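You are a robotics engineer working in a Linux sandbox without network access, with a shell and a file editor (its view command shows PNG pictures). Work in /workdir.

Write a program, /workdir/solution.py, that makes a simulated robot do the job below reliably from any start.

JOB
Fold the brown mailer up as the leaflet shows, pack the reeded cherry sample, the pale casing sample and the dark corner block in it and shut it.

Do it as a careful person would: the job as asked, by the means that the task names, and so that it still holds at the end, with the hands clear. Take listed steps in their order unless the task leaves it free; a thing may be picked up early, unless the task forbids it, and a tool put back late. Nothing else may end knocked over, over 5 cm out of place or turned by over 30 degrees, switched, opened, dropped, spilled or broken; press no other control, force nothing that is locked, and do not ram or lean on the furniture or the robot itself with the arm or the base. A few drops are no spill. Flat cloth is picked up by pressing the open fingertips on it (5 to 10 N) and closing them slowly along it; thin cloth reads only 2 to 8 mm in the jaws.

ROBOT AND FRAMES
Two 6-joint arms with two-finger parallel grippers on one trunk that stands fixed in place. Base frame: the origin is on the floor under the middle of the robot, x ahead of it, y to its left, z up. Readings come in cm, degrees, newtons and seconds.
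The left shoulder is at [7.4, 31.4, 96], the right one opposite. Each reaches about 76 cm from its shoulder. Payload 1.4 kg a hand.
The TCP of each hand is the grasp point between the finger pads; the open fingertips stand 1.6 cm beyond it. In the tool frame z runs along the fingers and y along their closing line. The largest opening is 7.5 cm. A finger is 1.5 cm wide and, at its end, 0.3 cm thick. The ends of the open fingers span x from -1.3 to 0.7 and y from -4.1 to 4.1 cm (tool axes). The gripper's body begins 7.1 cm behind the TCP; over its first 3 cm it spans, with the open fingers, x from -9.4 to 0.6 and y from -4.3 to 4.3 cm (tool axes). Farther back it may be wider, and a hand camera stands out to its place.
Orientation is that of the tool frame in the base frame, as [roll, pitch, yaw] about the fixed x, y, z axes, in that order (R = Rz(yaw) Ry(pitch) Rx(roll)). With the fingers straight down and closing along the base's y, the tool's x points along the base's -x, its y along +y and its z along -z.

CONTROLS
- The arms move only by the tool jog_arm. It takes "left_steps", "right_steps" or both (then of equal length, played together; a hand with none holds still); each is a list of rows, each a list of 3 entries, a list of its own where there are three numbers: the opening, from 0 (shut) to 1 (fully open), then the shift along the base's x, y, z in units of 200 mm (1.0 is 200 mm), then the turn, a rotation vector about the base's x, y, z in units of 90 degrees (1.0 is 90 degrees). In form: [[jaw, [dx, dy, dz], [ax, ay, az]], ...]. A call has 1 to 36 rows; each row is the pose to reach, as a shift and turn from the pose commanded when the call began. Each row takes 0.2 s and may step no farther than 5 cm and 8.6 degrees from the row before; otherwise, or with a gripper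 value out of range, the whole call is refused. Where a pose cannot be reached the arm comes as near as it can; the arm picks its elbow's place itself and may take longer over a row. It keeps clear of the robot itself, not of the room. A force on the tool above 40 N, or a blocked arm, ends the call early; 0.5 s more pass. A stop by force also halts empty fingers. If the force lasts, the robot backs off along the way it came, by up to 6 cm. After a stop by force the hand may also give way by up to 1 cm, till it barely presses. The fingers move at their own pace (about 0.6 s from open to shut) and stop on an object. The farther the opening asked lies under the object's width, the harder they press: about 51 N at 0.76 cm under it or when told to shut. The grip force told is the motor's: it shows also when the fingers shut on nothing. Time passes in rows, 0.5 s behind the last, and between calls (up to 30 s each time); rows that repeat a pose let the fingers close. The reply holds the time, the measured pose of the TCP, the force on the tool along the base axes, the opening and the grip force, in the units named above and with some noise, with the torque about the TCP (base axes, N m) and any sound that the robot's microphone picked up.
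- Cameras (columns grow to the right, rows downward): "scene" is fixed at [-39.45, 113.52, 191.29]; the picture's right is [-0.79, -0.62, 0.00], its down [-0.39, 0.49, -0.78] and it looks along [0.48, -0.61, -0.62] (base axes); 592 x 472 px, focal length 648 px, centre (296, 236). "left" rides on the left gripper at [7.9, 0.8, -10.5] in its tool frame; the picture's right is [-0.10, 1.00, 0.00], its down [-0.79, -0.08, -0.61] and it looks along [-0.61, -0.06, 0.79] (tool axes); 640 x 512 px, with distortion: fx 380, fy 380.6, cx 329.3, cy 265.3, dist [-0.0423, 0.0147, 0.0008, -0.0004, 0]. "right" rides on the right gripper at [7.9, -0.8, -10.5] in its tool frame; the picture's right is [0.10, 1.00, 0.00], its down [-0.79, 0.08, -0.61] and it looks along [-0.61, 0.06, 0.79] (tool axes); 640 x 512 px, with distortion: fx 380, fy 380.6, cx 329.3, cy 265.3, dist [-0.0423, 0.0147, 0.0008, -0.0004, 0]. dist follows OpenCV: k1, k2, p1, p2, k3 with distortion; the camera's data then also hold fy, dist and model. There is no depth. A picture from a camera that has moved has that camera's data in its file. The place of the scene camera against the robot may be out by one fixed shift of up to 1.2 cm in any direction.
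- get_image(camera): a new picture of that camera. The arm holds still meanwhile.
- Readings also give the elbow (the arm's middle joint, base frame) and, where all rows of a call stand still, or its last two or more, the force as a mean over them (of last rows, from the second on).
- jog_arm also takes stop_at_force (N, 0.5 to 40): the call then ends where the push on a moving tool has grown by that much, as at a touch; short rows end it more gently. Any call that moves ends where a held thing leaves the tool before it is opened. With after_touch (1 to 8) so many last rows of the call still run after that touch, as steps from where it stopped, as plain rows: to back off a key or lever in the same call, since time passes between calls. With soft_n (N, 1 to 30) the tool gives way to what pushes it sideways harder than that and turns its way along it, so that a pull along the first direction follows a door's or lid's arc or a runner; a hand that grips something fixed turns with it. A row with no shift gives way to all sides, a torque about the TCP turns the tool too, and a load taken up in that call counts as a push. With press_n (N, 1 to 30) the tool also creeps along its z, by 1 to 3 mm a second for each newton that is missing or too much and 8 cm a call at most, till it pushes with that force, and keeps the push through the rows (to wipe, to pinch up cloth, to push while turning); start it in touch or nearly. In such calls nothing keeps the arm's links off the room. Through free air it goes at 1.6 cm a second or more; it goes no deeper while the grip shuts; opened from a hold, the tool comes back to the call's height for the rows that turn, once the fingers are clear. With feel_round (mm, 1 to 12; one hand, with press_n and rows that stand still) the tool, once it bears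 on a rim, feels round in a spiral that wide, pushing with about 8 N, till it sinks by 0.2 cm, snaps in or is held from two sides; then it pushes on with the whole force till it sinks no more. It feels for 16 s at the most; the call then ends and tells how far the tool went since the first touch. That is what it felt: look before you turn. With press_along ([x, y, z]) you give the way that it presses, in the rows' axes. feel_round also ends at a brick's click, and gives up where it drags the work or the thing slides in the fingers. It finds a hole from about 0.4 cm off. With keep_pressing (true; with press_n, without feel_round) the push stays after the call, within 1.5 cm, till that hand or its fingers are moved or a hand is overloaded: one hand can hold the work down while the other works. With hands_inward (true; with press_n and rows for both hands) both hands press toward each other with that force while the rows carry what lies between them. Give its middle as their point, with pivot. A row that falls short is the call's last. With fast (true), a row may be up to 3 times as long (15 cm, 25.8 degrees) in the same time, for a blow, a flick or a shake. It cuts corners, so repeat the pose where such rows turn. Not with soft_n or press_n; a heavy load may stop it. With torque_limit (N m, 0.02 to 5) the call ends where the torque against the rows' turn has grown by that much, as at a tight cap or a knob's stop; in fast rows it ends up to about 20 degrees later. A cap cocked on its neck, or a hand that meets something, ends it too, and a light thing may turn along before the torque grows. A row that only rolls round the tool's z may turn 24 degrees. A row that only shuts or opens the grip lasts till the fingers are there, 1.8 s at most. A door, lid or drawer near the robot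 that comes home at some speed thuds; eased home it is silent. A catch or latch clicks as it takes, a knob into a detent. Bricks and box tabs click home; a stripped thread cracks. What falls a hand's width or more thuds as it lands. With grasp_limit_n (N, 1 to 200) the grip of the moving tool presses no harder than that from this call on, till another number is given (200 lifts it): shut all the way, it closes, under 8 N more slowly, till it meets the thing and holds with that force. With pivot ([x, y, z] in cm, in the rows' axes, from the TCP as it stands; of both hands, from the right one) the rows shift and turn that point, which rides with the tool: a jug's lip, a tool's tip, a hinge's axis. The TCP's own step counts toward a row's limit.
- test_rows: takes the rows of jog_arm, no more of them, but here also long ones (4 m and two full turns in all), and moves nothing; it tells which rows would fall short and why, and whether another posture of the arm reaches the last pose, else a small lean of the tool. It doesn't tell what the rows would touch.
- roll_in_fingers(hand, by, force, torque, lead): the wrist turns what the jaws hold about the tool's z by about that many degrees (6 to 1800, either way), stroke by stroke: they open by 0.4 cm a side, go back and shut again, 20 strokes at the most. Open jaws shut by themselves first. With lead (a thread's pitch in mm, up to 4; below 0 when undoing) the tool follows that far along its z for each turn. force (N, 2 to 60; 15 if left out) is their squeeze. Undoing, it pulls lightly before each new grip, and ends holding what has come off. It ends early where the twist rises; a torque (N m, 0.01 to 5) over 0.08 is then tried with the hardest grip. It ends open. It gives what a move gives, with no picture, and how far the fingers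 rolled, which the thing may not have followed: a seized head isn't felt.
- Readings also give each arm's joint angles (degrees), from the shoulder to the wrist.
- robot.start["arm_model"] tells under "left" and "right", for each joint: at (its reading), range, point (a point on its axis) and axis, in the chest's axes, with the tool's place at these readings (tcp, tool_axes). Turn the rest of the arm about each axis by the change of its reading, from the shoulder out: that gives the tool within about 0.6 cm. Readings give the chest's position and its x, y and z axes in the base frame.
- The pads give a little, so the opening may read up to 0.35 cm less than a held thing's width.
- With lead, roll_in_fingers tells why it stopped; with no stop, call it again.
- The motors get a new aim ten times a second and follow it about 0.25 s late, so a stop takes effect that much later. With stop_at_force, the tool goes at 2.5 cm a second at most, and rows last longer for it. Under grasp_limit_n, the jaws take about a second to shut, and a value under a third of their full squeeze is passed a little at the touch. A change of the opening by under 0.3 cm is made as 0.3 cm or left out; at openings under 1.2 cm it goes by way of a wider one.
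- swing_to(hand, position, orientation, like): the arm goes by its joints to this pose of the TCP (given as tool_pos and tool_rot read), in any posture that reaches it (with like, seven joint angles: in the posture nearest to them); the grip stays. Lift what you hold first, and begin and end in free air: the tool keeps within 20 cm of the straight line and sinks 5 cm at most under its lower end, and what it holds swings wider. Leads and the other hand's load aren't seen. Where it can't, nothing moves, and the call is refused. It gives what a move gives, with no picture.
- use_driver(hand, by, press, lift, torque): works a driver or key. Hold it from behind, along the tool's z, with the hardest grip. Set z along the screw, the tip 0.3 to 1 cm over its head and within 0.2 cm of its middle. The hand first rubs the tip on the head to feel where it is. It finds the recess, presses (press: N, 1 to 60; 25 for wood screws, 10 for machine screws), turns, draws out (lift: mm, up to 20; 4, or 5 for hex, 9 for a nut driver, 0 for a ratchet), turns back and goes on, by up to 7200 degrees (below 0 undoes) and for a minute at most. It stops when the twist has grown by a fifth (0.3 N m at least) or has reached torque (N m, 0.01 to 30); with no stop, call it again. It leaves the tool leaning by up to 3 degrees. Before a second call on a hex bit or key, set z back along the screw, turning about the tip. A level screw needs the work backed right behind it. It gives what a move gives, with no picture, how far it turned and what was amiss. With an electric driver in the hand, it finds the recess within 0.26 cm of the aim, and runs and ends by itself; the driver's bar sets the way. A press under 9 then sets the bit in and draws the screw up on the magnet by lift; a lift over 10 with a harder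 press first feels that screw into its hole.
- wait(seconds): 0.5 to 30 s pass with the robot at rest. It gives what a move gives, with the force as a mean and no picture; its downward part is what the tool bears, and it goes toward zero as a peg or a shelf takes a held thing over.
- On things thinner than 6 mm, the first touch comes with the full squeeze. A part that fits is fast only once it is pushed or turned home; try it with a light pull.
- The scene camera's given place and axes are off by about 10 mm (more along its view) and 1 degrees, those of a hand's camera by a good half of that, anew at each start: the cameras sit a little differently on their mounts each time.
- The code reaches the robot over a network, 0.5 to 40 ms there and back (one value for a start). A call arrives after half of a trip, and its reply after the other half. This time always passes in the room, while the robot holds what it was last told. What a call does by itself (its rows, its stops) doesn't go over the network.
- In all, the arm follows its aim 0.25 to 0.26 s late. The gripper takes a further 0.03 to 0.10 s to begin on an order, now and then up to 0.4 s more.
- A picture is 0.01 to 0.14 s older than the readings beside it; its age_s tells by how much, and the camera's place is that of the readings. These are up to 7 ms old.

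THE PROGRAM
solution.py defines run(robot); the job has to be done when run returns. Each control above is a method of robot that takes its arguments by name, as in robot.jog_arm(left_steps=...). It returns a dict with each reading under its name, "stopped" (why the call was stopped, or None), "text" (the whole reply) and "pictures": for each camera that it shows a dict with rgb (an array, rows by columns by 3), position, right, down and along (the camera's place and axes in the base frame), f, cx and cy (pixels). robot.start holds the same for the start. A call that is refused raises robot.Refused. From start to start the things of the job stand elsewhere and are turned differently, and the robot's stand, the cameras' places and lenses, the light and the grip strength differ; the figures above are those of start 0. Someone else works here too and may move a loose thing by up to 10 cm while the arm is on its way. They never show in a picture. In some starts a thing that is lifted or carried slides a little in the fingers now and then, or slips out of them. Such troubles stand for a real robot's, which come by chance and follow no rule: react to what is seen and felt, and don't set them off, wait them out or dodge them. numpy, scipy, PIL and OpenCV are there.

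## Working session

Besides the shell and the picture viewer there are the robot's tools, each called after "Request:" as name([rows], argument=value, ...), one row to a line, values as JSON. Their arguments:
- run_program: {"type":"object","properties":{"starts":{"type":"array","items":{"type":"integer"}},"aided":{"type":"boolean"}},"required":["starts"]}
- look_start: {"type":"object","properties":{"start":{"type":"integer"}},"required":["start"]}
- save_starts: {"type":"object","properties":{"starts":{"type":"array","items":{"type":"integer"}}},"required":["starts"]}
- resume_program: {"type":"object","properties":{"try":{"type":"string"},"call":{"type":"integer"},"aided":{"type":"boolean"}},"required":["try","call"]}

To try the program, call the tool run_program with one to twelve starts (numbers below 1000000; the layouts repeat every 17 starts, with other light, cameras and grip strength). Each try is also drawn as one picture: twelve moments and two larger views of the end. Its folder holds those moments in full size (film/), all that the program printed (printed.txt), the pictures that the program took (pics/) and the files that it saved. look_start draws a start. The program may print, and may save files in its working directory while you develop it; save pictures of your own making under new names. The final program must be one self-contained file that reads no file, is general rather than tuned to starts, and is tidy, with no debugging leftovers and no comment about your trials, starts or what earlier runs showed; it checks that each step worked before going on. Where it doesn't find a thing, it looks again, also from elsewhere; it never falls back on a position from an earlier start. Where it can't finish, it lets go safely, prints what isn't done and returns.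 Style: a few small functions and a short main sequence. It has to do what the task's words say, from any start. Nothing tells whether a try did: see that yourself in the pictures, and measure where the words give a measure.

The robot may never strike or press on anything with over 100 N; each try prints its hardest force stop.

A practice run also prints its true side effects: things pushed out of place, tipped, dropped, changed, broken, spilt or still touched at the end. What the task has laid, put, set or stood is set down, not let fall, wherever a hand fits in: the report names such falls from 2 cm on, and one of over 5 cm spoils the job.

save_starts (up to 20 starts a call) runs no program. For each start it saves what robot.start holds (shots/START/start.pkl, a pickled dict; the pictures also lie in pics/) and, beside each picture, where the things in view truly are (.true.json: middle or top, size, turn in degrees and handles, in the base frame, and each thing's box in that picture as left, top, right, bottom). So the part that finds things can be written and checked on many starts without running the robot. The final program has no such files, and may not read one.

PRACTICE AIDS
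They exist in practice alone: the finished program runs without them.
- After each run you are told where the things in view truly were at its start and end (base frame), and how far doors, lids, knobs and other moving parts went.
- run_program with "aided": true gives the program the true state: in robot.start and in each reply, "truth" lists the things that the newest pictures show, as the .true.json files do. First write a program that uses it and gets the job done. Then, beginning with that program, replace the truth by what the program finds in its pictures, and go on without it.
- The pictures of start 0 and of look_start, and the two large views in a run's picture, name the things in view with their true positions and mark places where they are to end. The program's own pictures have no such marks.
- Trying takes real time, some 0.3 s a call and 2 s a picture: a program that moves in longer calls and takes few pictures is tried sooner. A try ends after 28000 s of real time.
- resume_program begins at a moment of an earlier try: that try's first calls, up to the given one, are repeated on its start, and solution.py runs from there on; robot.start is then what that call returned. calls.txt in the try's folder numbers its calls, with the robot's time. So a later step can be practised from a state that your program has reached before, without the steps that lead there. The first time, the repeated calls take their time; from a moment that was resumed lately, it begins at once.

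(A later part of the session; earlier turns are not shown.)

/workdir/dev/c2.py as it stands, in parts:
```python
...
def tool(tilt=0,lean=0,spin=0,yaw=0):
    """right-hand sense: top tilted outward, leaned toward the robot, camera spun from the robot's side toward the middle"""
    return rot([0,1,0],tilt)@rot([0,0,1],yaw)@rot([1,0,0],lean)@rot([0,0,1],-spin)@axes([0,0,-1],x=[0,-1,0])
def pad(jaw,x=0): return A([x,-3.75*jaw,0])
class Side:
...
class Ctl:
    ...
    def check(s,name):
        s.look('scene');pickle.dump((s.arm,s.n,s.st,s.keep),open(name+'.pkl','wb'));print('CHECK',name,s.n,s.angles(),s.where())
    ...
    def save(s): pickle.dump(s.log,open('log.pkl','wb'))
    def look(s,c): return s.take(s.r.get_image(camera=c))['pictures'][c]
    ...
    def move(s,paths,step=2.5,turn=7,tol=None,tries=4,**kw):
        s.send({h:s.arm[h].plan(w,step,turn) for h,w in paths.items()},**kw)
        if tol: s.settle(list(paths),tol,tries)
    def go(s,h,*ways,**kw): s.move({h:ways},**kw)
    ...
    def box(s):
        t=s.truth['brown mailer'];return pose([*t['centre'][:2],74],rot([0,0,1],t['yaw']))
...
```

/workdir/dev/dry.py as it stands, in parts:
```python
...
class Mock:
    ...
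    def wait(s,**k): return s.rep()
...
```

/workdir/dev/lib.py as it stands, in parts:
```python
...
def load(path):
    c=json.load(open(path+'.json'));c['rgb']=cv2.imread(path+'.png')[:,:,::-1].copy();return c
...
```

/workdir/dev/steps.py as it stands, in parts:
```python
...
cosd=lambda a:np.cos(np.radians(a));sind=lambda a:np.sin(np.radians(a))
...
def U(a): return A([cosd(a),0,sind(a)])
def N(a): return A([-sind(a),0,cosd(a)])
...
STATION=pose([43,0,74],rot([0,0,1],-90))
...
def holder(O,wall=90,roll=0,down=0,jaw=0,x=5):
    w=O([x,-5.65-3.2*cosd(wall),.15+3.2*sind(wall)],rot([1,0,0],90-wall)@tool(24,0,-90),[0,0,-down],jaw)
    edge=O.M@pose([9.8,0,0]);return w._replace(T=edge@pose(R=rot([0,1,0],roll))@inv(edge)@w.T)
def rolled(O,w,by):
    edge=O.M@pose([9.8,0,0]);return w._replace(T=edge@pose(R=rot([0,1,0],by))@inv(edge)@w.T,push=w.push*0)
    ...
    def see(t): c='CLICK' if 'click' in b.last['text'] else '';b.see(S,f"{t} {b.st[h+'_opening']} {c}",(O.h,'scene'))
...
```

```bash
cd /workdir; cat dev/steps.py; cat solution.py
```

```text
from c2 import *
cosd=lambda a:np.cos(np.radians(a));sind=lambda a:np.sin(np.radians(a))
def reaching(h,p,least=0):
    d=A(p[:2])-[6,30*SIGN[h]];lean=np.clip((np.linalg.norm(d)-42)*2,least,38);u=A([*unit(d),0])
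    return axes(u*sind(lean)-A([0,0,cosd(lean)]),x=-u)
def poke(h,p,z,push=(0,0,0),R=None): return Way(pose([p[0],p[1],74+z],reaching(h,p) if R is None else R),np.zeros(3),A(push,float),0)
PAIRS=[([18,0],[-18,0]),([0,-9.5],[0,25]),([12.5,-8.8],[-11,18.5]),([-12.5,-8.8],[11,18.5])]
def drag(b,goal,N=5):
    for i in range(8):
        box=b.box();turn=wrap(yaw_of(goal)-yaw_of(box))
        if abs(turn)<4 and np.linalg.norm(box[:2,3]-goal[:2,3])<1.5: return
        turn=np.clip(turn*1.25,-50,50);c=app(box,[0,3,0]);shift=app(goal,[0,3,0])-c
        at=lambda p,t:c+shift*t+rot([0,0,1],turn*t)@(app(box,[*p,0])-c)
        pair=max((q for p in PAIRS for q in (p,p[::-1])),key=lambda p:unit(at(p[0],.5)-at(p[1],.5))[1])
        spot=lambda h,t:at(pair[H.index(h)],t)
        b.move({h:[poke(h,spot(h,0),6),poke(h,spot(h,0),1.2)] for h in H})
        b.move({h:[poke(h,spot(h,0),.1,[0,0,-N])] for h in H},step=.4)
        ts=np.linspace(0,1,12)[1:]
        b.move({h:[poke(h,spot(h,t),.1,.5*N*unit(spot(h,t)-spot(h,t-.01))-[0,0,N]) for t in ts] for h in H},step=1.5)
        b.move({h:[poke(h,spot(h,1),.1,[0,0,-N]),poke(h,spot(h,1),1),poke(h,spot(h,1),6)] for h in H})
def hold(b,S,out,away,tilt,N=15):
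    R=tool(tilt);b.arm[S.h].bias*=0
    b.go(S.h,S([out+4*sind(tilt),away,8],R),S([out,away,1.2],R))
    b.go(S.h,S([out,away,.1],R,[0,0,-2]),S([out,away,.1],R,[0,0,-N]),step=.4)
def unhold(b,S,out,away,tilt):
    R=tool(tilt);b.go(S.h,S([out,away,.3],R),S([out+3,away,5],R),S([out+12,away,14],R))
def under(b,S,edge,away,length,part,f=7,jaw=.9,H=3.2,tilt=29):
    w=3.75*jaw+.12;h=S.h;a=b.arm[h]
    back=lambda z:np.sqrt(length**2-z*z)-length
    P=lambda x,z,tilt=0,lean=-5,yaw=7,f=0,fz=0:S([edge+x,away+w,z],tool(tilt,lean,90,yaw),[-f,0,fz],jaw,A([.54,w,0]))
    for i in range(5):
        a.bias*=0
        b.go(h,P(2.5,6),P(1,1))
        b.go(h,P(1,-.4,fz=-.5),step=.3);z=S.of(a.tip()@pose(a.point))[2]
        b.go(h,P(0,z-.25,f=4,fz=-.5),P(0,z-.25,f=8,fz=-.5),P(0,z-.25,f=8,fz=-.5),step=.2)
        b.go(h,P(0,z-.25,f=f,fz=-.5),P(0,.7,f=f),step=.15)
        b.go(h,P(back(1.5),1.5,f=f),P(back(H*.7),H*.7,12,12,f=f),P(back(H),H,tilt,21,5,f=f),P(back(H),H,tilt,21,-8,f=f*.4),step=.3,turn=4)
        if (b.truth['brown mailer']['tilt'] if part=='base' else b.now(part))>3 or hasattr(b,'dry'): 
            print('under',i);p=A([.54,-w,-2.2]);c=S.of(a.tip(a.goal),p)+[0,0,.5]
            b.go(h,S(c,tool(tilt,21,90,-13),jaw=jaw,point=p),S(c+[0,0,.5],tool(22,33,90,-10),jaw=jaw,point=p),turn=5)
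            b.go(h,S([edge-2.5,away,2.6],tool(55),jaw=.7,point=pad(.7)),step=.5,turn=5);return
        b.go(h,P(1,6,10,10))
    raise Trouble('not under')
def U(a): return A([cosd(a),0,sind(a)])
def N(a): return A([-sind(a),0,cosd(a)])
K=.3
def torque(a): return K*(.4*a+6)
def back_wall(b):
    box=b.box();S,O=Side('right',box),Side('left',box);pivot=A([-5.65,-4,.15]);h=S.h
    b.go(h,S([18,0,14],tool(7,0,90),jaw=.9));hold(b,O,8.5,0,55,14);b.look(h)
    under(b,S,11.95,-2,17.6,'base');b.show(S,'fork')
    b.go(h,*[S(pivot+17.6*U(a)+[0,4-a/6,0],tool(54,a-10),jaw=.7,point=pad(.7)+[0,0,-2.4]) for a in(18,26,34)])
    b.go(h,*[S(pivot+10.3*U(33),tool(56,24),jaw=j,point=pad(j)) for j in(.7,.5,.4,.3,.2,.1,.04,0,0,0)],step=1);b.show(S,'pinch')
    b.go(O.h,O([8.5,0,.3],tool(55)),O([12,0,3.5],tool(55)),O([32,0,10],tool(30)),O([42,0,25],tool(10)))
    W=lambda base,y,down=0,jaw=0,r=10.3:S(pivot+(r-4.5)*U(base)+[box[1,3]+5.65-y,2,0],tool(90-base,24),[0,0,-down],jaw,[0,0,4.93])
    b.go(h,W(33,-24),*[W(t,-24,3) for t in range(40,131,5)],W(136,-24,6),W(141,-24,10));b.show(S,'flip')
    b.wait(25);b.look('scene');b.show(S,'held')
    b.go(h,*[W(t,-24,2) for t in range(130,79,-10)],W(80,-20),W(80,4),tol=.2);b.show(S,'back')
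    b.go(h,W(80,4,jaw=.3),W(80,4,jaw=.7),W(80,4,jaw=.7,r=22),S([22,-4,26],tool(10,10),jaw=.7));b.look('scene');b.show(S,'free')
    b.keep['flat']=pose([box[0,3],4-5.65,74],box[:3,:3])
STATION=pose([43,0,74],rot([0,0,1],-90))
def front_wall(b):
    box=b.keep['flat'];S=Side('left',box);h=S.h;pivot=A([5.65,-5,.15]);b.arm[h].bias*=0
    W=lambda base,wall,r=3.2,jaw=0,down=0:S(pivot+11.3*U(180-base)+r*U(180-base-wall),tool(base+wall-90,24),[0,0,-down],jaw)
    b.go(h,W(80,0,13,.8),W(80,0,3.2,.8),tol=.2)
    b.go(h,*[W(80,0,jaw=j) for j in(.6,.4,.2,.1,0,0,0)]);b.show(S,'pinch');print(b.st[h+'_opening'])
    b.go(h,W(70,0),W(60,0),*[W(60*(1-t),90*t) for t in(.2,.4,.6,.8,1)],W(0,90,down=2),turn=4,step=1.5);b.show(S,'down')
    w=W(0,90,down=1)
    b.go(h,*[w._replace(T=blend(box,STATION,t)@inv(box)@w.T) for t in np.linspace(0,1,10)[1:]],turn=5)
    S=Side(h,STATION);b.go(h,S([5,-5.65,3.35],tool(24,0,-90),[0,0,-4]));b.look('scene');b.show(S,'turned')
def ears(b,h,back=78):
    S=Side(h,STATION);arm=b.arm[h];arm.bias*=0
    def at(end,a,r=3.6,z=3.1,lean=None,f=0):
        wall=back if end>0 else 90
        if lean is None: lean=np.interp(a,[0,45,85],[10,25,45]) if end>0 else 25-max(0,a)*10/145
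        return S([9.5+r*cosd(a)+.5*sind(a),end*(5.65+z/np.tan(np.radians(wall))-r*sind(a)+.6*cosd(a)),z],tool(45,lean),[-f*sind(a),-f*end*cosd(a),0])
    b.go(h,at(1,0,14,12,15),at(1,-20,7,4,10),at(1,-28),tol=.3)
    for end in(1,-1):
        for ts in((0,15,30,45,60,75),(90,105,120),(135,150)):
            b.go(h,*[at(end,t,f=min(2,t/30)) for t in ts],step=1,tol=.3)
        b.wait(7);b.see(S,'held',(OTHER[h],'scene'));arm.bias*=0
        b.go(h,at(end,120),at(end,90),at(end,70),at(end,60,8,9))
        if end>0: b.go(h,at(-1,-20,6,10),at(-1,-32),tol=.3)
    b.see(S,'ears')
def holder(O,wall=90,roll=0,down=0,jaw=0,x=5):
    w=O([x,-5.65-3.2*cosd(wall),.15+3.2*sind(wall)],rot([1,0,0],90-wall)@tool(24,0,-90),[0,0,-down],jaw)
    edge=O.M@pose([9.8,0,0]);return w._replace(T=edge@pose(R=rot([0,1,0],roll))@inv(edge)@w.T)
def rolled(O,w,by):
    edge=O.M@pose([9.8,0,0]);return w._replace(T=edge@pose(R=rot([0,1,0],by))@inv(edge)@w.T,push=w.push*0)
def raise_side(b,h,grip,L=30):
    S,O=Side(h,STATION),Side(OTHER[h],STATION);b.arm[h].bias*=0
    def B(x,z,tilt,gap): return S([x,.5,z],tool(tilt,L),jaw=gap/7.5,point=-pad(gap/7.5))
    b.move({O.h:[rolled(O,grip,8)],h:[S([27,.5,10],tool(45,25)),S([27,.5,1.2],tool(55,25))]},tol=.3)
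    b.go(h,S([20,.5,1.2],tool(55,25)),step=1)
    arc=lambda a:S(A([9.83,.5,.15])+10.3*U(a),tool(55,25))
    b.move({O.h:[rolled(O,grip,8),rolled(O,grip,4),grip],h:[arc(a) for a in(10,20,30,40,50)]},step=1)
    b.go(h,B(16.3,8.3,58,2.5),B(14.5,8,55,4.7),B(12,8.8,55,4.7),B(10,9.2,55,4.7),step=1,tol=.25);b.see(S,'up',(O.h,'scene'))
def roll(b,h,L=30):
    S,O=Side(h,STATION),Side(OTHER[h],STATION)
    def see(t): c='CLICK' if 'click' in b.last['text'] else '';b.see(S,f"{t} {b.st[h+'_opening']} {c}",(O.h,'scene'))
    def B(x,z,tilt,gap,fx=0,fz=0): return S([x,.3,z],tool(tilt,L),[-fx,0,-fz],jaw=gap/7.5,point=-pad(gap/7.5)+[.3,0,0])
    top=lambda a:B(9.83-2.8*sind(a)+.2*cosd(a),6.44+2.8*cosd(a)+.2*sind(a),50,4.8,4*cosd(a),4*sind(a))
    for ts in((15,30,45),(60,75),(90,100)): b.go(h,*map(top,ts),step=.6,tol=.25);see(ts[-1])
    b.wait(5)
    def inner(a,r,tilt):
        x=9.13-r*cosd(a)-.15*sind(a);return B(x,6.44-r*sind(a)+.15*cosd(a),tilt,(10-x)/cosd(tilt),0,4)
    for ps in(((10,2.1,35),(25,2.2,20)),((45,2.5,10),),((60,3,3),(72,3.8,0)),((82,4.3,0),),((90,4.6,0),)):
        b.go(h,*[inner(*p) for p in ps],step=.4,turn=4,tol=.25);see(ps[-1][0])
def clamped(S,y=.6,z=.6,jaw=0,down=0,tilt=0): return S([9.5,y,z],tool(tilt,40),[0,0,-down],jaw,A([.54,0,0]))
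def clamp(b,h):
    S,O=Side(h,STATION),Side(OTHER[h],STATION);b.arm[h].bias*=0
    b.move({O.h:[holder(O,91,0,4)],h:[S([16,-1,12],tool(15,35),jaw=.6),S([10,.9,9],tool(0,40),jaw=.6)]})
    b.go(h,clamped(S,.9,2.2,.6),tol=.15);b.see(S,'over',(h,'scene'))
    b.go(h,clamped(S,.9,2.2,.25),clamped(S,.9,2.2,.12),*[clamped(S,.9,2.2,0)]*5,grasp_limit_n=10);b.see(S,f"light {b.st[h+'_opening']}",(h,'scene'))
    for y,z,f in((.8,1.6,6),(.7,1.1,10),(.6,.7,14),(.6,.7,18)):
        b.go(h,clamped(S,y,z,0,f),step=.2);b.see(S,f,('scene',))
def ear(b,S,end,back=78):
    h=S.h;arm=b.arm[h];arm.bias*=0
    def at(a,r=4,z=None,lean=None,f=0):
        wall=back if end>0 else 90;tilt=45 if end>0 else np.interp(a,[45,110],[15,40]);d=r*sind(a)-.6*cosd(a)
        if z is None: z=np.interp(a,[30,90],[3,1.6]) if end>0 else 3
        if lean is None: lean=np.interp(a,[0,45,85],[10,25,45]) if end>0 else 25-max(0,a)*10/145
        return S([9.5+r*cosd(a)+.5*sind(a),end*(5.65+z*cosd(wall)-d*sind(wall)),z*sind(wall)+d*cosd(wall)],tool(tilt,lean),[-f*sind(a),-f*end*cosd(a),0])
    b.go(h,*([at(0,14,12,15),at(-20,7,4,10),at(-28)] if end>0 else [at(-30,5,11),at(-32)]),tol=.3)
    for ts in((0,15,30,45,60,75),(90,105,120),(135,150)):
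        b.go(h,*[at(t,f=min(2,t/30)) for t in ts],step=1,tol=.3);b.see(S,ts[-1],('scene',))
    b.wait(9);b.see(S,'held',(OTHER[h],'scene'));arm.bias*=0
    b.go(h,at(120),at(90),at(70),at(60,5,10));b.see(S,'ear')
def prefold(b,S,O,grip):
    h=S.h;b.arm[h].bias*=0
    b.move({O.h:[rolled(O,grip,8)],h:[S([27,0,10],tool(45,25)),S([27,0,1.2],tool(55,25))]},tol=.3)
    b.go(h,S([20.5,0,1.2],tool(55,25)),step=1)
    arc=lambda a,f=0:S(A([16.12,0,.15])+4.5*U(a)-.35*N(a),tool(55-max(0,a-110)*.4,25),f*N(a))
    b.move({O.h:[rolled(O,grip,8),rolled(O,grip,4),grip],h:[arc(a) for a in(20,35,50)]},step=1);b.see(S,'50',(O.h,'scene'))
    for ts in((70,90,110),(125,140,152)): b.go(h,*[arc(a,3) for a in ts],step=1,tol=.3)
    b.wait(9);b.see(S,'held',(O.h,'scene'));b.arm[h].bias*=0
    b.go(h,arc(130),arc(100),arc(80),S([22,0,10],tool(35,25)));b.see(S,'strip')
import sys; sys.path.insert(0,'/workdir/dev')
from steps import *
def run(robot):
    b=Ctl(robot,resume='033_start16/o1');h='right'
    try:
        back_wall(b);b.check('ell');front_wall(b);b.check('o2')
        box=b.box();S=Side(h,box);O=Side('left',STATION);grip=holder(O,90,0,4)
        ear(b,S,1,75);b.check('bear')
        prefold(b,S,O,grip);b.check('pre')
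        S=Side(h,b.box());ear(b,S,-1);b.check('ears')
    except Trouble as e: print('TROUBLE',e)
    b.save()
```

```bash
cd /workdir
cat >> dev/steps.py <<'E'
def raise_L(b,S,O,grip):
    h=S.h;b.arm[h].bias*=0
    b.move({O.h:[rolled(O,grip,8)],h:[S([22,0,10],tool(45,25)),S([21,0,1],tool(58,25))]},tol=.3)
    b.go(h,S([14.8,0,1],tool(58,25)),step=1)
    arc=lambda a,f=0:S(A([9.83,0,.15])+4.6*U(a)-.35*N(a),tool(58,25),f*N(a))
    b.move({O.h:[rolled(O,grip,8),rolled(O,grip,4),grip],h:[arc(a) for a in(20,32,45)]},step=1);b.see(S,'45',(O.h,'scene'))
    for a in(60,75,90): b.go(h,arc(a-7,3),arc(a,a/15),step=.5,tol=.3);b.see(S,a,('scene',))
    b.wait(7);b.see(S,'held',(O.h,'scene'));b.arm[h].bias*=0
    b.go(h,arc(70),arc(45),S([17,0,4],tool(58,25)));b.see(S,'L',(O.h,'scene'))
E
cat > solution.py <<'E'
import sys; sys.path.insert(0,'/workdir/dev')
from steps import *
def run(robot):
    b=Ctl(robot,resume='059_start16/ears');h='right'
    try:
        b.look('scene');box=b.box();S=Side(h,box);O=Side('left',STATION);grip=holder(O,90,0,4)
        raise_L(b,S,O,grip);b.check('L')
    except Trouble as e: print('TROUBLE',e)
    b.save()
E
python dev/dry.py 059_start16/ears 2>&1 | tail -12
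```

```text
dry done
```

Request:
resume_program(try="059_start16", call=113, aided=true)

```text
start 16: the program ran to its end; ended at 261 s after 30 calls; force stops 0; side effects: sample box front is still touched; picture: runs/060_start16/film.png
truly, at the start (base frame, cm): brown mailer middle [41.6, -4.5, 74.1], turned -86.0 degrees; reeded cherry sample middle [33.2, 26.8, 74.9], turned 104.0 degrees; brown mailer inside top [42.0, -4.5, 74.3], turned -86.0 degrees; pale casing sample middle [57.8, 17.8, 74.9], turned -105.0 degrees; dark corner block middle [48.6, -40.5, 74.9], turned -137.0 degrees; brown mailer right front ear middle [33.8, -17.1, 74.1], turned to -0.0 degrees (shut 90.0, open 0.0); brown mailer right outer wall middle [42.5, -17.5, 74.1], turned to -0.0 degrees (shut 90.0, open 0.0); brown mailer right wall top middle [42.8, -20.9, 74.1], turned to 0.0 degrees (shut 90.0, open 0.0); brown mailer right inner wall middle [43.1, -24.4, 74.1], turned to 0.0 degrees (shut 90.0, open 0.0); brown mailer front wall middle [32.8, -5.2, 74.1], turned to 0.0 degrees (shut 90.0, open 0.0); brown mailer right back ear middle [51.1, -15.8, 74.1], turned to 0.0 degrees (shut 90.0, open 0.0); brown mailer left front ear middle [32.0, 6.8, 74.1], turned to -0.0 degrees (shut 90.0, open 0.0); brown mailer left inner wall middle [40.1, 15.4, 74.1], turned to 0.0 degrees (shut 90.0, open 0.0); brown mailer left wall top middle [40.3, 11.9, 74.1], turned to 0.0 degrees (shut 90.0, open 0.0); brown mailer left outer wall middle [40.6, 8.5, 74.1], turned to -0.0 degrees (shut 90.0, open 0.0); brown mailer back wall middle [50.4, -3.8, 74.1], turned to -0.0 degrees (shut 90.0, open 0.0)
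truly, at the end (base frame, cm): brown mailer middle [43.1, -0.4, 74.1], turned -89.0 degrees; brown mailer inside top [43.5, -0.4, 74.3], turned -89.0 degrees; pale casing sample middle [57.6, 20.7, 74.9], turned -109.0 degrees; dark corner block middle [48.6, -40.5, 74.9], turned -137.0 degrees; brown mailer right wall top middle [43.3, -14.0, 79.3], turned to 72.3 degrees (shut 90.0, open 0.0); brown mailer left front ear middle [37.3, 11.5, 77.2], turned to 0.1 degrees (shut 90.0, open 0.0); brown mailer right outer wall middle [43.3, -12.2, 76.6], turned to 50.3 degrees (shut 90.0, open 0.0); brown mailer front wall middle [37.5, -0.5, 77.3], turned to 90.2 degrees (shut 90.0, open 0.0); brown mailer right inner wall middle [43.3, -12.2, 82.2], turned to 0.9 degrees (shut 90.0, open 0.0); brown mailer right front ear middle [40.1, -9.8, 77.2], turned to 92.6 degrees (shut 90.0, open 0.0); brown mailer left outer wall middle [42.9, 12.6, 74.2], turned to 0.8 degrees (shut 90.0, open 0.0); brown mailer right back ear middle [48.0, -9.8, 78.0], turned to 89.2 degrees (shut 90.0, open 0.0); brown mailer left back ear middle [49.9, 11.7, 76.8], turned to 0.2 degrees (shut 90.0, open 0.0); brown mailer back wall middle [50.2, -0.3, 77.0], turned to 63.1 degrees (shut 90.0, open 0.0); brown mailer right lid wing middle [54.3, -11.2, 84.7], turned to 0.2 degrees (shut 90.0, open 0.0); brown mailer left lid wing middle [53.9, 10.8, 84.7], turned to 0.1 degrees (shut 90.0, open 0.0)
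truly, parts that move: brown mailer right front ear turns from 90 (shut) to 0 (open) degrees: -0 at the start, -0 to 155.2 on the way, 92.6 at the end; brown mailer right outer wall turns from 90 (shut) to 0 (open) degrees: -0 at the start, -1.1 to 88.9 on the way, 50.3 at the end; brown mailer right wall top turns from 90 (shut) to 0 (open) degrees: 0 at the start, 0 to 137.1 on the way, 72.3 at the end; brown mailer right inner wall turns from 90 (shut) to 0 (open) degrees: 0 at the start, 0 to 14.1 on the way, 0.9 at the end; brown mailer front wall turns from 90 (shut) to 0 (open) degrees: 0 at the start, -1.9 to 90.2 on the way, 90.2 at the end; brown mailer right back ear turns from 90 (shut) to 0 (open) degrees: 0 at the start, 0 to 154.4 on the way, 89.2 at the end; brown mailer left front ear turns from 90 (shut) to 0 (open) degrees: -0 at the start, -0 to 0.1 on the way, 0.1 at the end; brown mailer left inner wall turns from 90 (shut) to 0 (open) degrees: 0 at the start, 0 to 1.6 on the way, 1.6 at the end
#122 45 r [13.6 -0.4  2.4] e [ 0.2 -0.4 -0.8] F [ 0  2 -4] bw=63 fw=90 rbe=89 rfe=93 row=37 rwt=79 box[43.1, -0.7, 74.3] y-89 t1
#127 60 r [12.2 -0.1  4.1] e [-0.2 -0.1  0.2] F [ 1 -1  1] bw=63 fw=90 rbe=89 rfe=93 row=65 rwt=79 box[43.2, -0.6, 74.2] y-89 t1
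#133 75 r [11.2 -0.1  4.6] e [-0.2 -0.1  0.1] F [1 1 0] bw=63 fw=90 rbe=89 rfe=93 row=77 rwt=79 box[43.1, -0.5, 74.2] y-89 t0
#136 90 r [10.1  0.1  4.8] e [-0.1  0.1  0. ] F [ 2 -2 -2] bw=63 fw=90 rbe=101 rfe=93 row=88 rwt=73 box[43.1, -0.4, 74.1] y-89 t0
#139 held r [10.1  0.1  4.9] e [-0.1  0.1  0.1] F [ 2 -1 -2] bw=63 fw=90 rbe=102 rfe=93 row=89 rwt=72 box[43.1, -0.4, 74.1] y-89 t0
#142 L r [16.9 -0.1  3.8] e [-0.1 -0.1 -0.2] F [-1  0 -3] bw=63 fw=90 rbe=89 rfe=93 row=50 rwt=72 box[43.1, -0.4, 74.1] y-89 t0
CHECK L 143 bw=63 fw=90 rbe=89 rfe=93 row=50 rwt=72 box[43.1, -0.4, 74.1] y-89 t0
```

```bash
cd /workdir; ls runs/060_start16/pics | tail -20; python dev/mont.py 060_start16 2 1.0 137-142
```

```text
150_left.json
150_left.png
151_scene.json
151_scene.png
156_scene.json
156_scene.png
162_scene.json
162_scene.png
165_scene.json
165_scene.png
167_left.json
167_left.png
168_scene.json
168_scene.png
170_left.json
170_left.png
171_scene.json
171_scene.png
172_scene.json
172_scene.pngTraceback (most recent call last):
  File "/workdir/dev/mont.py", line 3, in <module>
    rn=sys.argv[1].split(':');run=sorted(glob.glob('/workdir/runs/%03d_%s'%(int(rn[0]),'start'+rn[1] if len(rn)>1 else '*')))[0];cols=int(sys.argv[2]);sc=float(sys.argv[3])
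                                                                            ~~~^^^^^^^
ValueError: invalid literal for int() with base 10: '060_start16'
```

View /workdir/tmp/m.png

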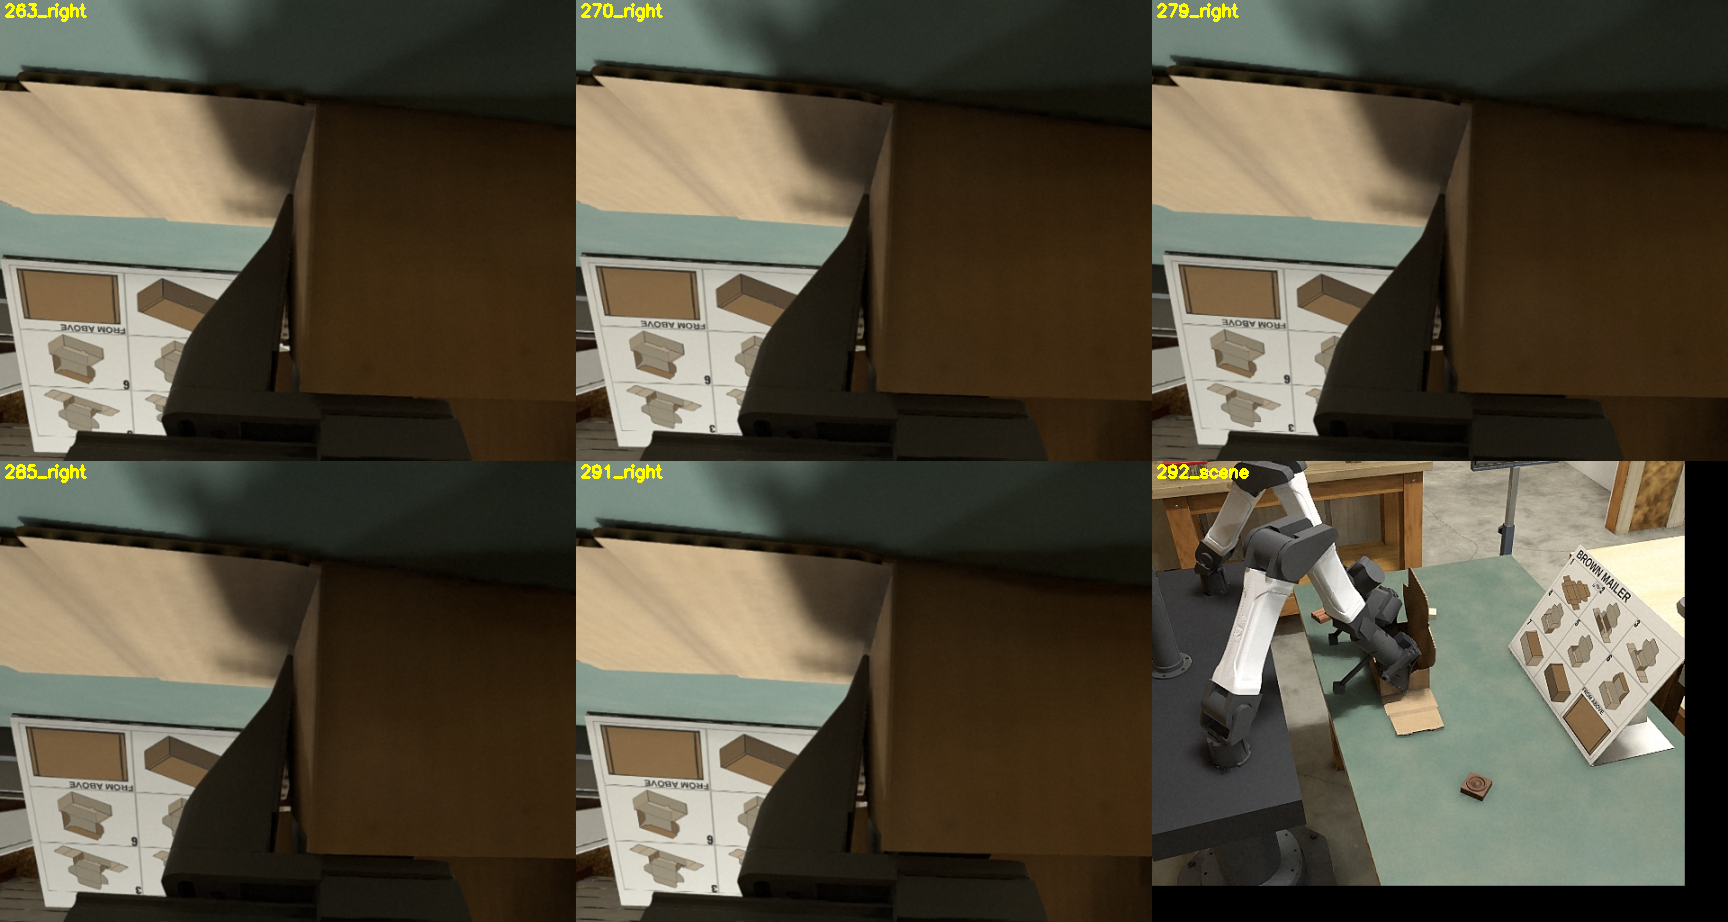

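```bash
cd /workdir; python dev/mont.py 60 2 1.0 165-171
```

```text
5
```

View /workdir/tmp/m.png

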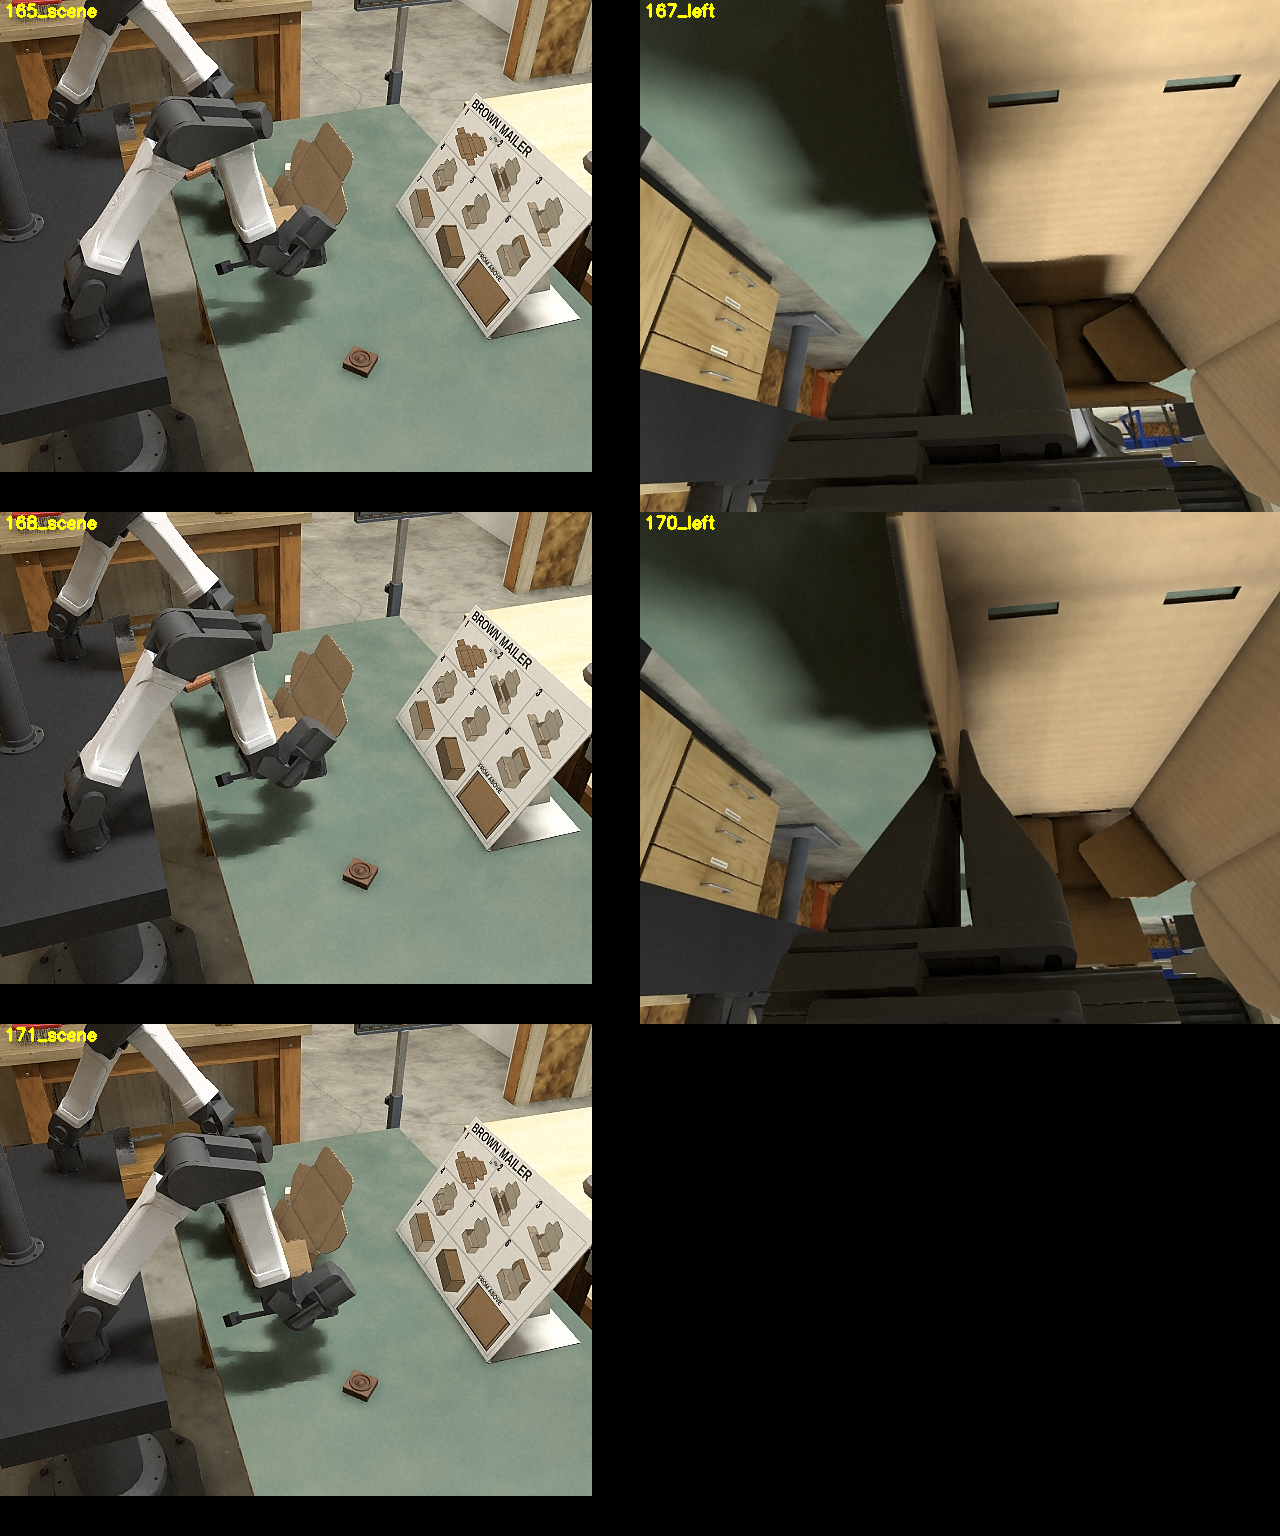

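```bash
cd /workdir; cat >> dev/steps.py <<'E'
def close_roll(b,S,O,y=.3,L=28):
    h=S.h;b.arm[h].bias*=0
    def see(t): b.see(S,f"{t} {b.st[h+'_opening']}",(O.h,'scene'))
    def V(p,tilt,gap,f=(0,0,0)): return S([p[0],y,p[2]],tool(tilt,L),f,gap/7.5,-pad(gap/7.5))
    def vee(a,r,tilt,f=0): return V(A([9.83,0,.15])+r*U(a)-.15*N(a),tilt,(6.4-r)/sind(tilt+a-90),f*(N(a)-U(a)))
    def inner(a,r,tilt,f=4):
        x=9.13-r*cosd(a)-.15*sind(a);z=6.44-r*sind(a)+.15*cosd(a);gap=(10-x)/cosd(tilt)
        return V([10,0,z-gap*sind(tilt)],tilt,gap,[0,0,-f*cosd(a)])
    b.go(h,V([19,0,6],58,6),V([19,0,6],58,6),V([16,0,4.4],58,6),tol=.3)
    b.go(h,vee(50,4.5,58),step=.5);see('vee')
    for ps in(((60,4.4,56,1),(70,4.3,50,2)),((80,4.2,41,2),),((90,4.1,33,3),)): b.go(h,*[vee(*p) for p in ps],step=.4,turn=4,tol=.3);see(ps[-1][0])
    for ps in(((15,3,28),(30,3,22)),((45,3.2,16),(60,3.5,10)),((72,4,4),),((82,4.4,0),),((90,4.6,0),)):
        b.go(h,*[inner(*p) for p in ps],step=.4,turn=4,tol=.3);see(ps[-1][0])
    b.wait(10);see('end')
E
cat > solution.py <<'E'
import sys; sys.path.insert(0,'/workdir/dev')
from steps import *
def run(robot):
    b=Ctl(robot,resume='060_start16/L');h='right'
    try:
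        b.look('scene');box=b.box();S=Side(h,box);O=Side('left',STATION);grip=holder(O,90,0,4)
        close_roll(b,S,O);b.check('roll')
    except Trouble as e: print('TROUBLE',e)
    b.save()
E
python dev/dry.py 060_start16/L 2>&1 | tail -12
```

```text
dry done
```

Request:
resume_program(try="060_start16", call=143, aided=true)

```text
start 16: the program ran to its end; ended at 263 s after 2 calls; force stops 1, the hardest at 40 N; side effects: sample box front is still touched; picture: runs/061_start16/film.png
truly, at the start (base frame, cm): brown mailer middle [41.6, -4.5, 74.1], turned -86.0 degrees; reeded cherry sample middle [33.2, 26.8, 74.9], turned 104.0 degrees; brown mailer inside top [42.0, -4.5, 74.3], turned -86.0 degrees; pale casing sample middle [57.8, 17.8, 74.9], turned -105.0 degrees; dark corner block middle [48.6, -40.5, 74.9], turned -137.0 degrees; brown mailer right front ear middle [33.8, -17.1, 74.1], turned to -0.0 degrees (shut 90.0, open 0.0); brown mailer right outer wall middle [42.5, -17.5, 74.1], turned to -0.0 degrees (shut 90.0, open 0.0); brown mailer right wall top middle [42.8, -20.9, 74.1], turned to 0.0 degrees (shut 90.0, open 0.0); brown mailer right inner wall middle [43.1, -24.4, 74.1], turned to 0.0 degrees (shut 90.0, open 0.0); brown mailer front wall middle [32.8, -5.2, 74.1], turned to 0.0 degrees (shut 90.0, open 0.0); brown mailer right back ear middle [51.1, -15.8, 74.1], turned to 0.0 degrees (shut 90.0, open 0.0); brown mailer left front ear middle [32.0, 6.8, 74.1], turned to -0.0 degrees (shut 90.0, open 0.0); brown mailer left inner wall middle [40.1, 15.4, 74.1], turned to 0.0 degrees (shut 90.0, open 0.0); brown mailer left wall top middle [40.3, 11.9, 74.1], turned to 0.0 degrees (shut 90.0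, open 0.0); brown mailer left outer wall middle [40.6, 8.5, 74.1], turned to -0.0 degrees (shut 90.0, open 0.0); brown mailer back wall middle [50.4, -3.8, 74.1], turned to -0.0 degrees (shut 90.0, open 0.0)
truly, at the end (base frame, cm): brown mailer middle [43.1, -0.4, 74.2], turned -89.0 degrees; brown mailer inside top [43.5, -0.4, 74.3], turned -89.0 degrees; pale casing sample middle [57.6, 20.7, 74.9], turned -109.0 degrees; dark corner block middle [48.6, -40.5, 74.9], turned -137.0 degrees; brown mailer left front ear middle [37.3, 11.5, 77.2], turned to 0.1 degrees (shut 90.0, open 0.0); brown mailer right wall top middle [43.3, -14.1, 79.3], turned to 72.3 degrees (shut 90.0, open 0.0); brown mailer front wall middle [37.5, -0.5, 77.3], turned to 90.2 degrees (shut 90.0, open 0.0); brown mailer right outer wall middle [43.3, -12.3, 76.6], turned to 50.3 degrees (shut 90.0, open 0.0); brown mailer right inner wall middle [43.3, -12.2, 82.2], turned to 0.9 degrees (shut 90.0, open 0.0); brown mailer left outer wall middle [42.9, 12.6, 74.2], turned to 0.7 degrees (shut 90.0, open 0.0); brown mailer right front ear middle [40.1, -9.8, 77.2], turned to 92.6 degrees (shut 90.0, open 0.0); brown mailer right back ear middle [48.0, -9.9, 78.0], turned to 89.2 degrees (shut 90.0, open 0.0); brown mailer left back ear middle [49.9, 11.7, 76.8], turned to 0.2 degrees (shut 90.0, open 0.0); brown mailer back wall middle [50.2, -0.3, 77.0], turned to 63.2 degrees (shut 90.0, open 0.0); brown mailer right lid wing middle [54.3, -11.3, 84.7], turned to 0.2 degrees (shut 90.0, open 0.0); brown mailer left lid wing middle [53.9, 10.8, 84.7], turned to 0.1 degrees (shut 90.0, open 0.0)
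truly, parts that move: brown mailer right front ear turns from 90 (shut) to 0 (open) degrees: -0 at the start, -0 to 92.7 on the way, 92.6 at the end; brown mailer right outer wall turns from 90 (shut) to 0 (open) degrees: -0 at the start, -0 to 88.9 on the way, 50.3 at the end; brown mailer right wall top turns from 90 (shut) to 0 (open) degrees: 0 at the start, 0 to 79.1 on the way, 72.3 at the end; brown mailer right inner wall turns from 90 (shut) to 0 (open) degrees: 0 at the start, 0 to 1 on the way, 0.9 at the end; brown mailer front wall turns from 90 (shut) to 0 (open) degrees: 0 at the start, 0 to 90.2 on the way, 90.2 at the end; brown mailer right back ear turns from 90 (shut) to 0 (open) degrees: 0 at the start, 0 to 101.9 on the way, 89.2 at the end; brown mailer left front ear turns from 90 (shut) to 0 (open) degrees: -0 at the start, -0 to 0.1 on the way, 0.1 at the end; brown mailer left inner wall turns from 90 (shut) to 0 (open) degrees: 0 at the start, 0 to 1.6 on the way, 1.3 at the end
TROUBLE call 145: stopped in row 5 (right hand): the force on the tool passed its limit at 40 N (the readings are from after the stop); the commanded pose is now the measured one
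```

```bash
cd /workdir; tail -4 runs/060_start16/calls.txt | cut -c1-250; echo; tail -4 runs/061_start16/calls.txt | cut -c1-700; python - <<'E'
import sys; sys.path.insert(0,'dev')
from c2 import *
L=pickle.load(open('runs/061_start16/log.pkl','rb'))
for l in L: print(l['n'],l['st']['right_tool_pos'],l['st']['right_tool_rot'],l['st']['right_force'],l['st']['right_moment'],l['st']['right_opening'],l['st']['right_joint angles'])
E
```

```text
140 261.3 s jog_arm
141 261.3 s get_image
142 261.3 s get_image
143 261.4 s get_image

142 261.3 s get_image
143 261.4 s get_image
144 261.4 s get_image
145 263.4 s jog_arm
143 [42.35, -18.64, 79.43] [119.0, 14.9, 158.1] [-0.9, 1.4, -2.4] [-0.03, 0.01, -0.05] 0.0 [-5.1, 37.2, 0.0, 131.9, -27.5, 36.7, 27.8]
144 [42.35, -18.64, 79.43] [119.0, 14.9, 158.1] [-0.9, 1.4, -2.4] [-0.03, 0.01, -0.05] 0.0 [-5.1, 37.2, 0.0, 131.9, -27.5, 36.7, 27.8]
145 [43.16, -20.5, 78.33] [117.5, 17.4, 153.8] [-0.2, 0.9, 1.3] [-0.04, -0.01, 0.0] 5.98 [-8.0, 40.3, 0.0, 133.6, -36.7, 36.9, 29.7]
```

View /workdir/runs/061_start16/film.png

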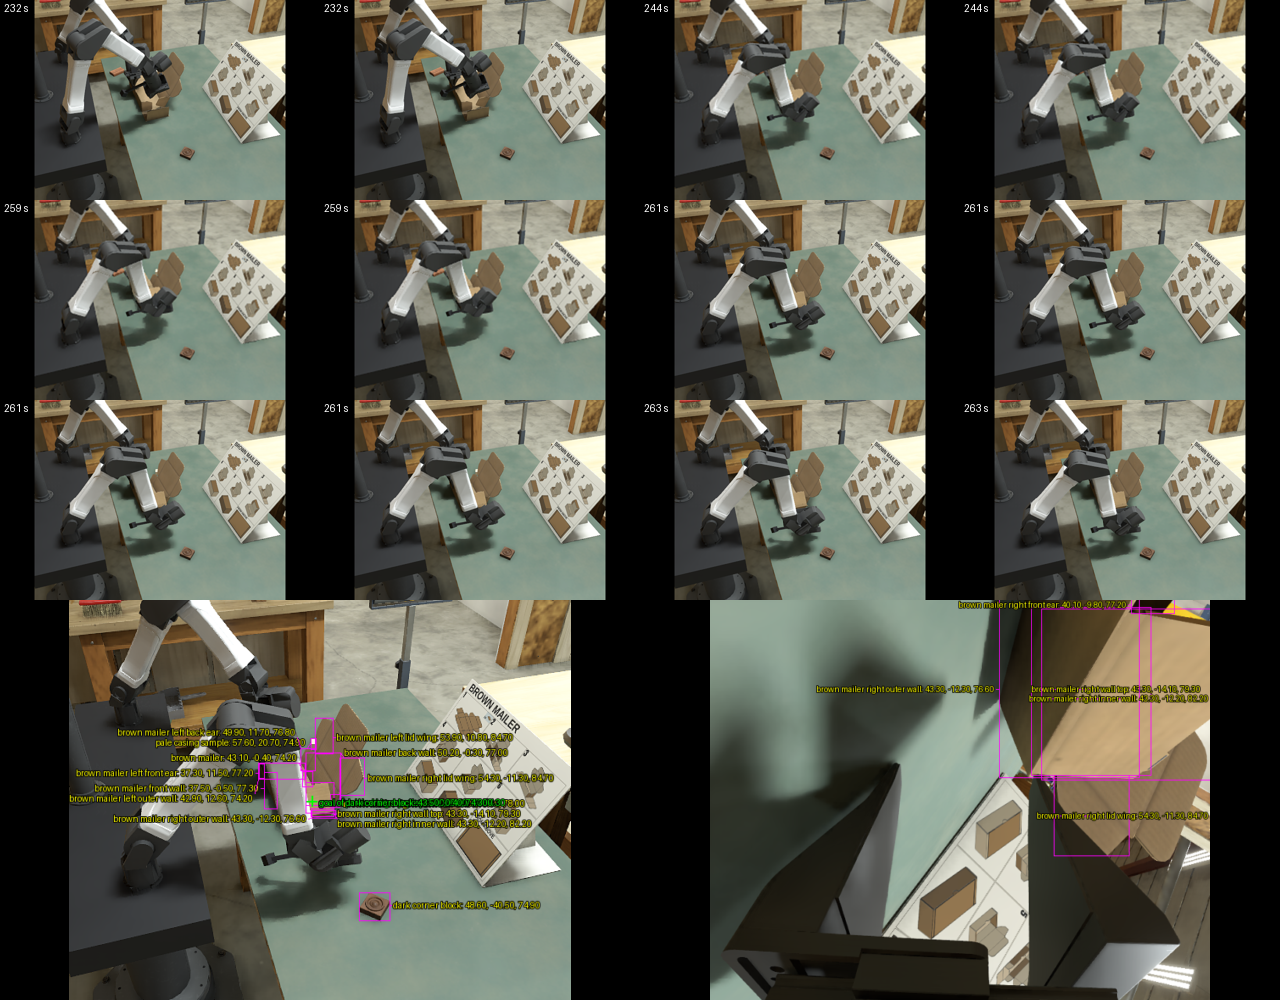

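```bash
cd /workdir; sed -i 's/tool(tilt,L),f,gap\/7.5,-pad(gap\/7.5))/tool(tilt,L),f,gap\/7.5,pad(gap\/7.5))/' dev/steps.py; grep -n "def V" dev/steps.py
```

```text
150:    def V(p,tilt,gap,f=(0,0,0)): return S([p[0],y,p[2]],tool(tilt,L),f,gap/7.5,pad(gap/7.5))
```

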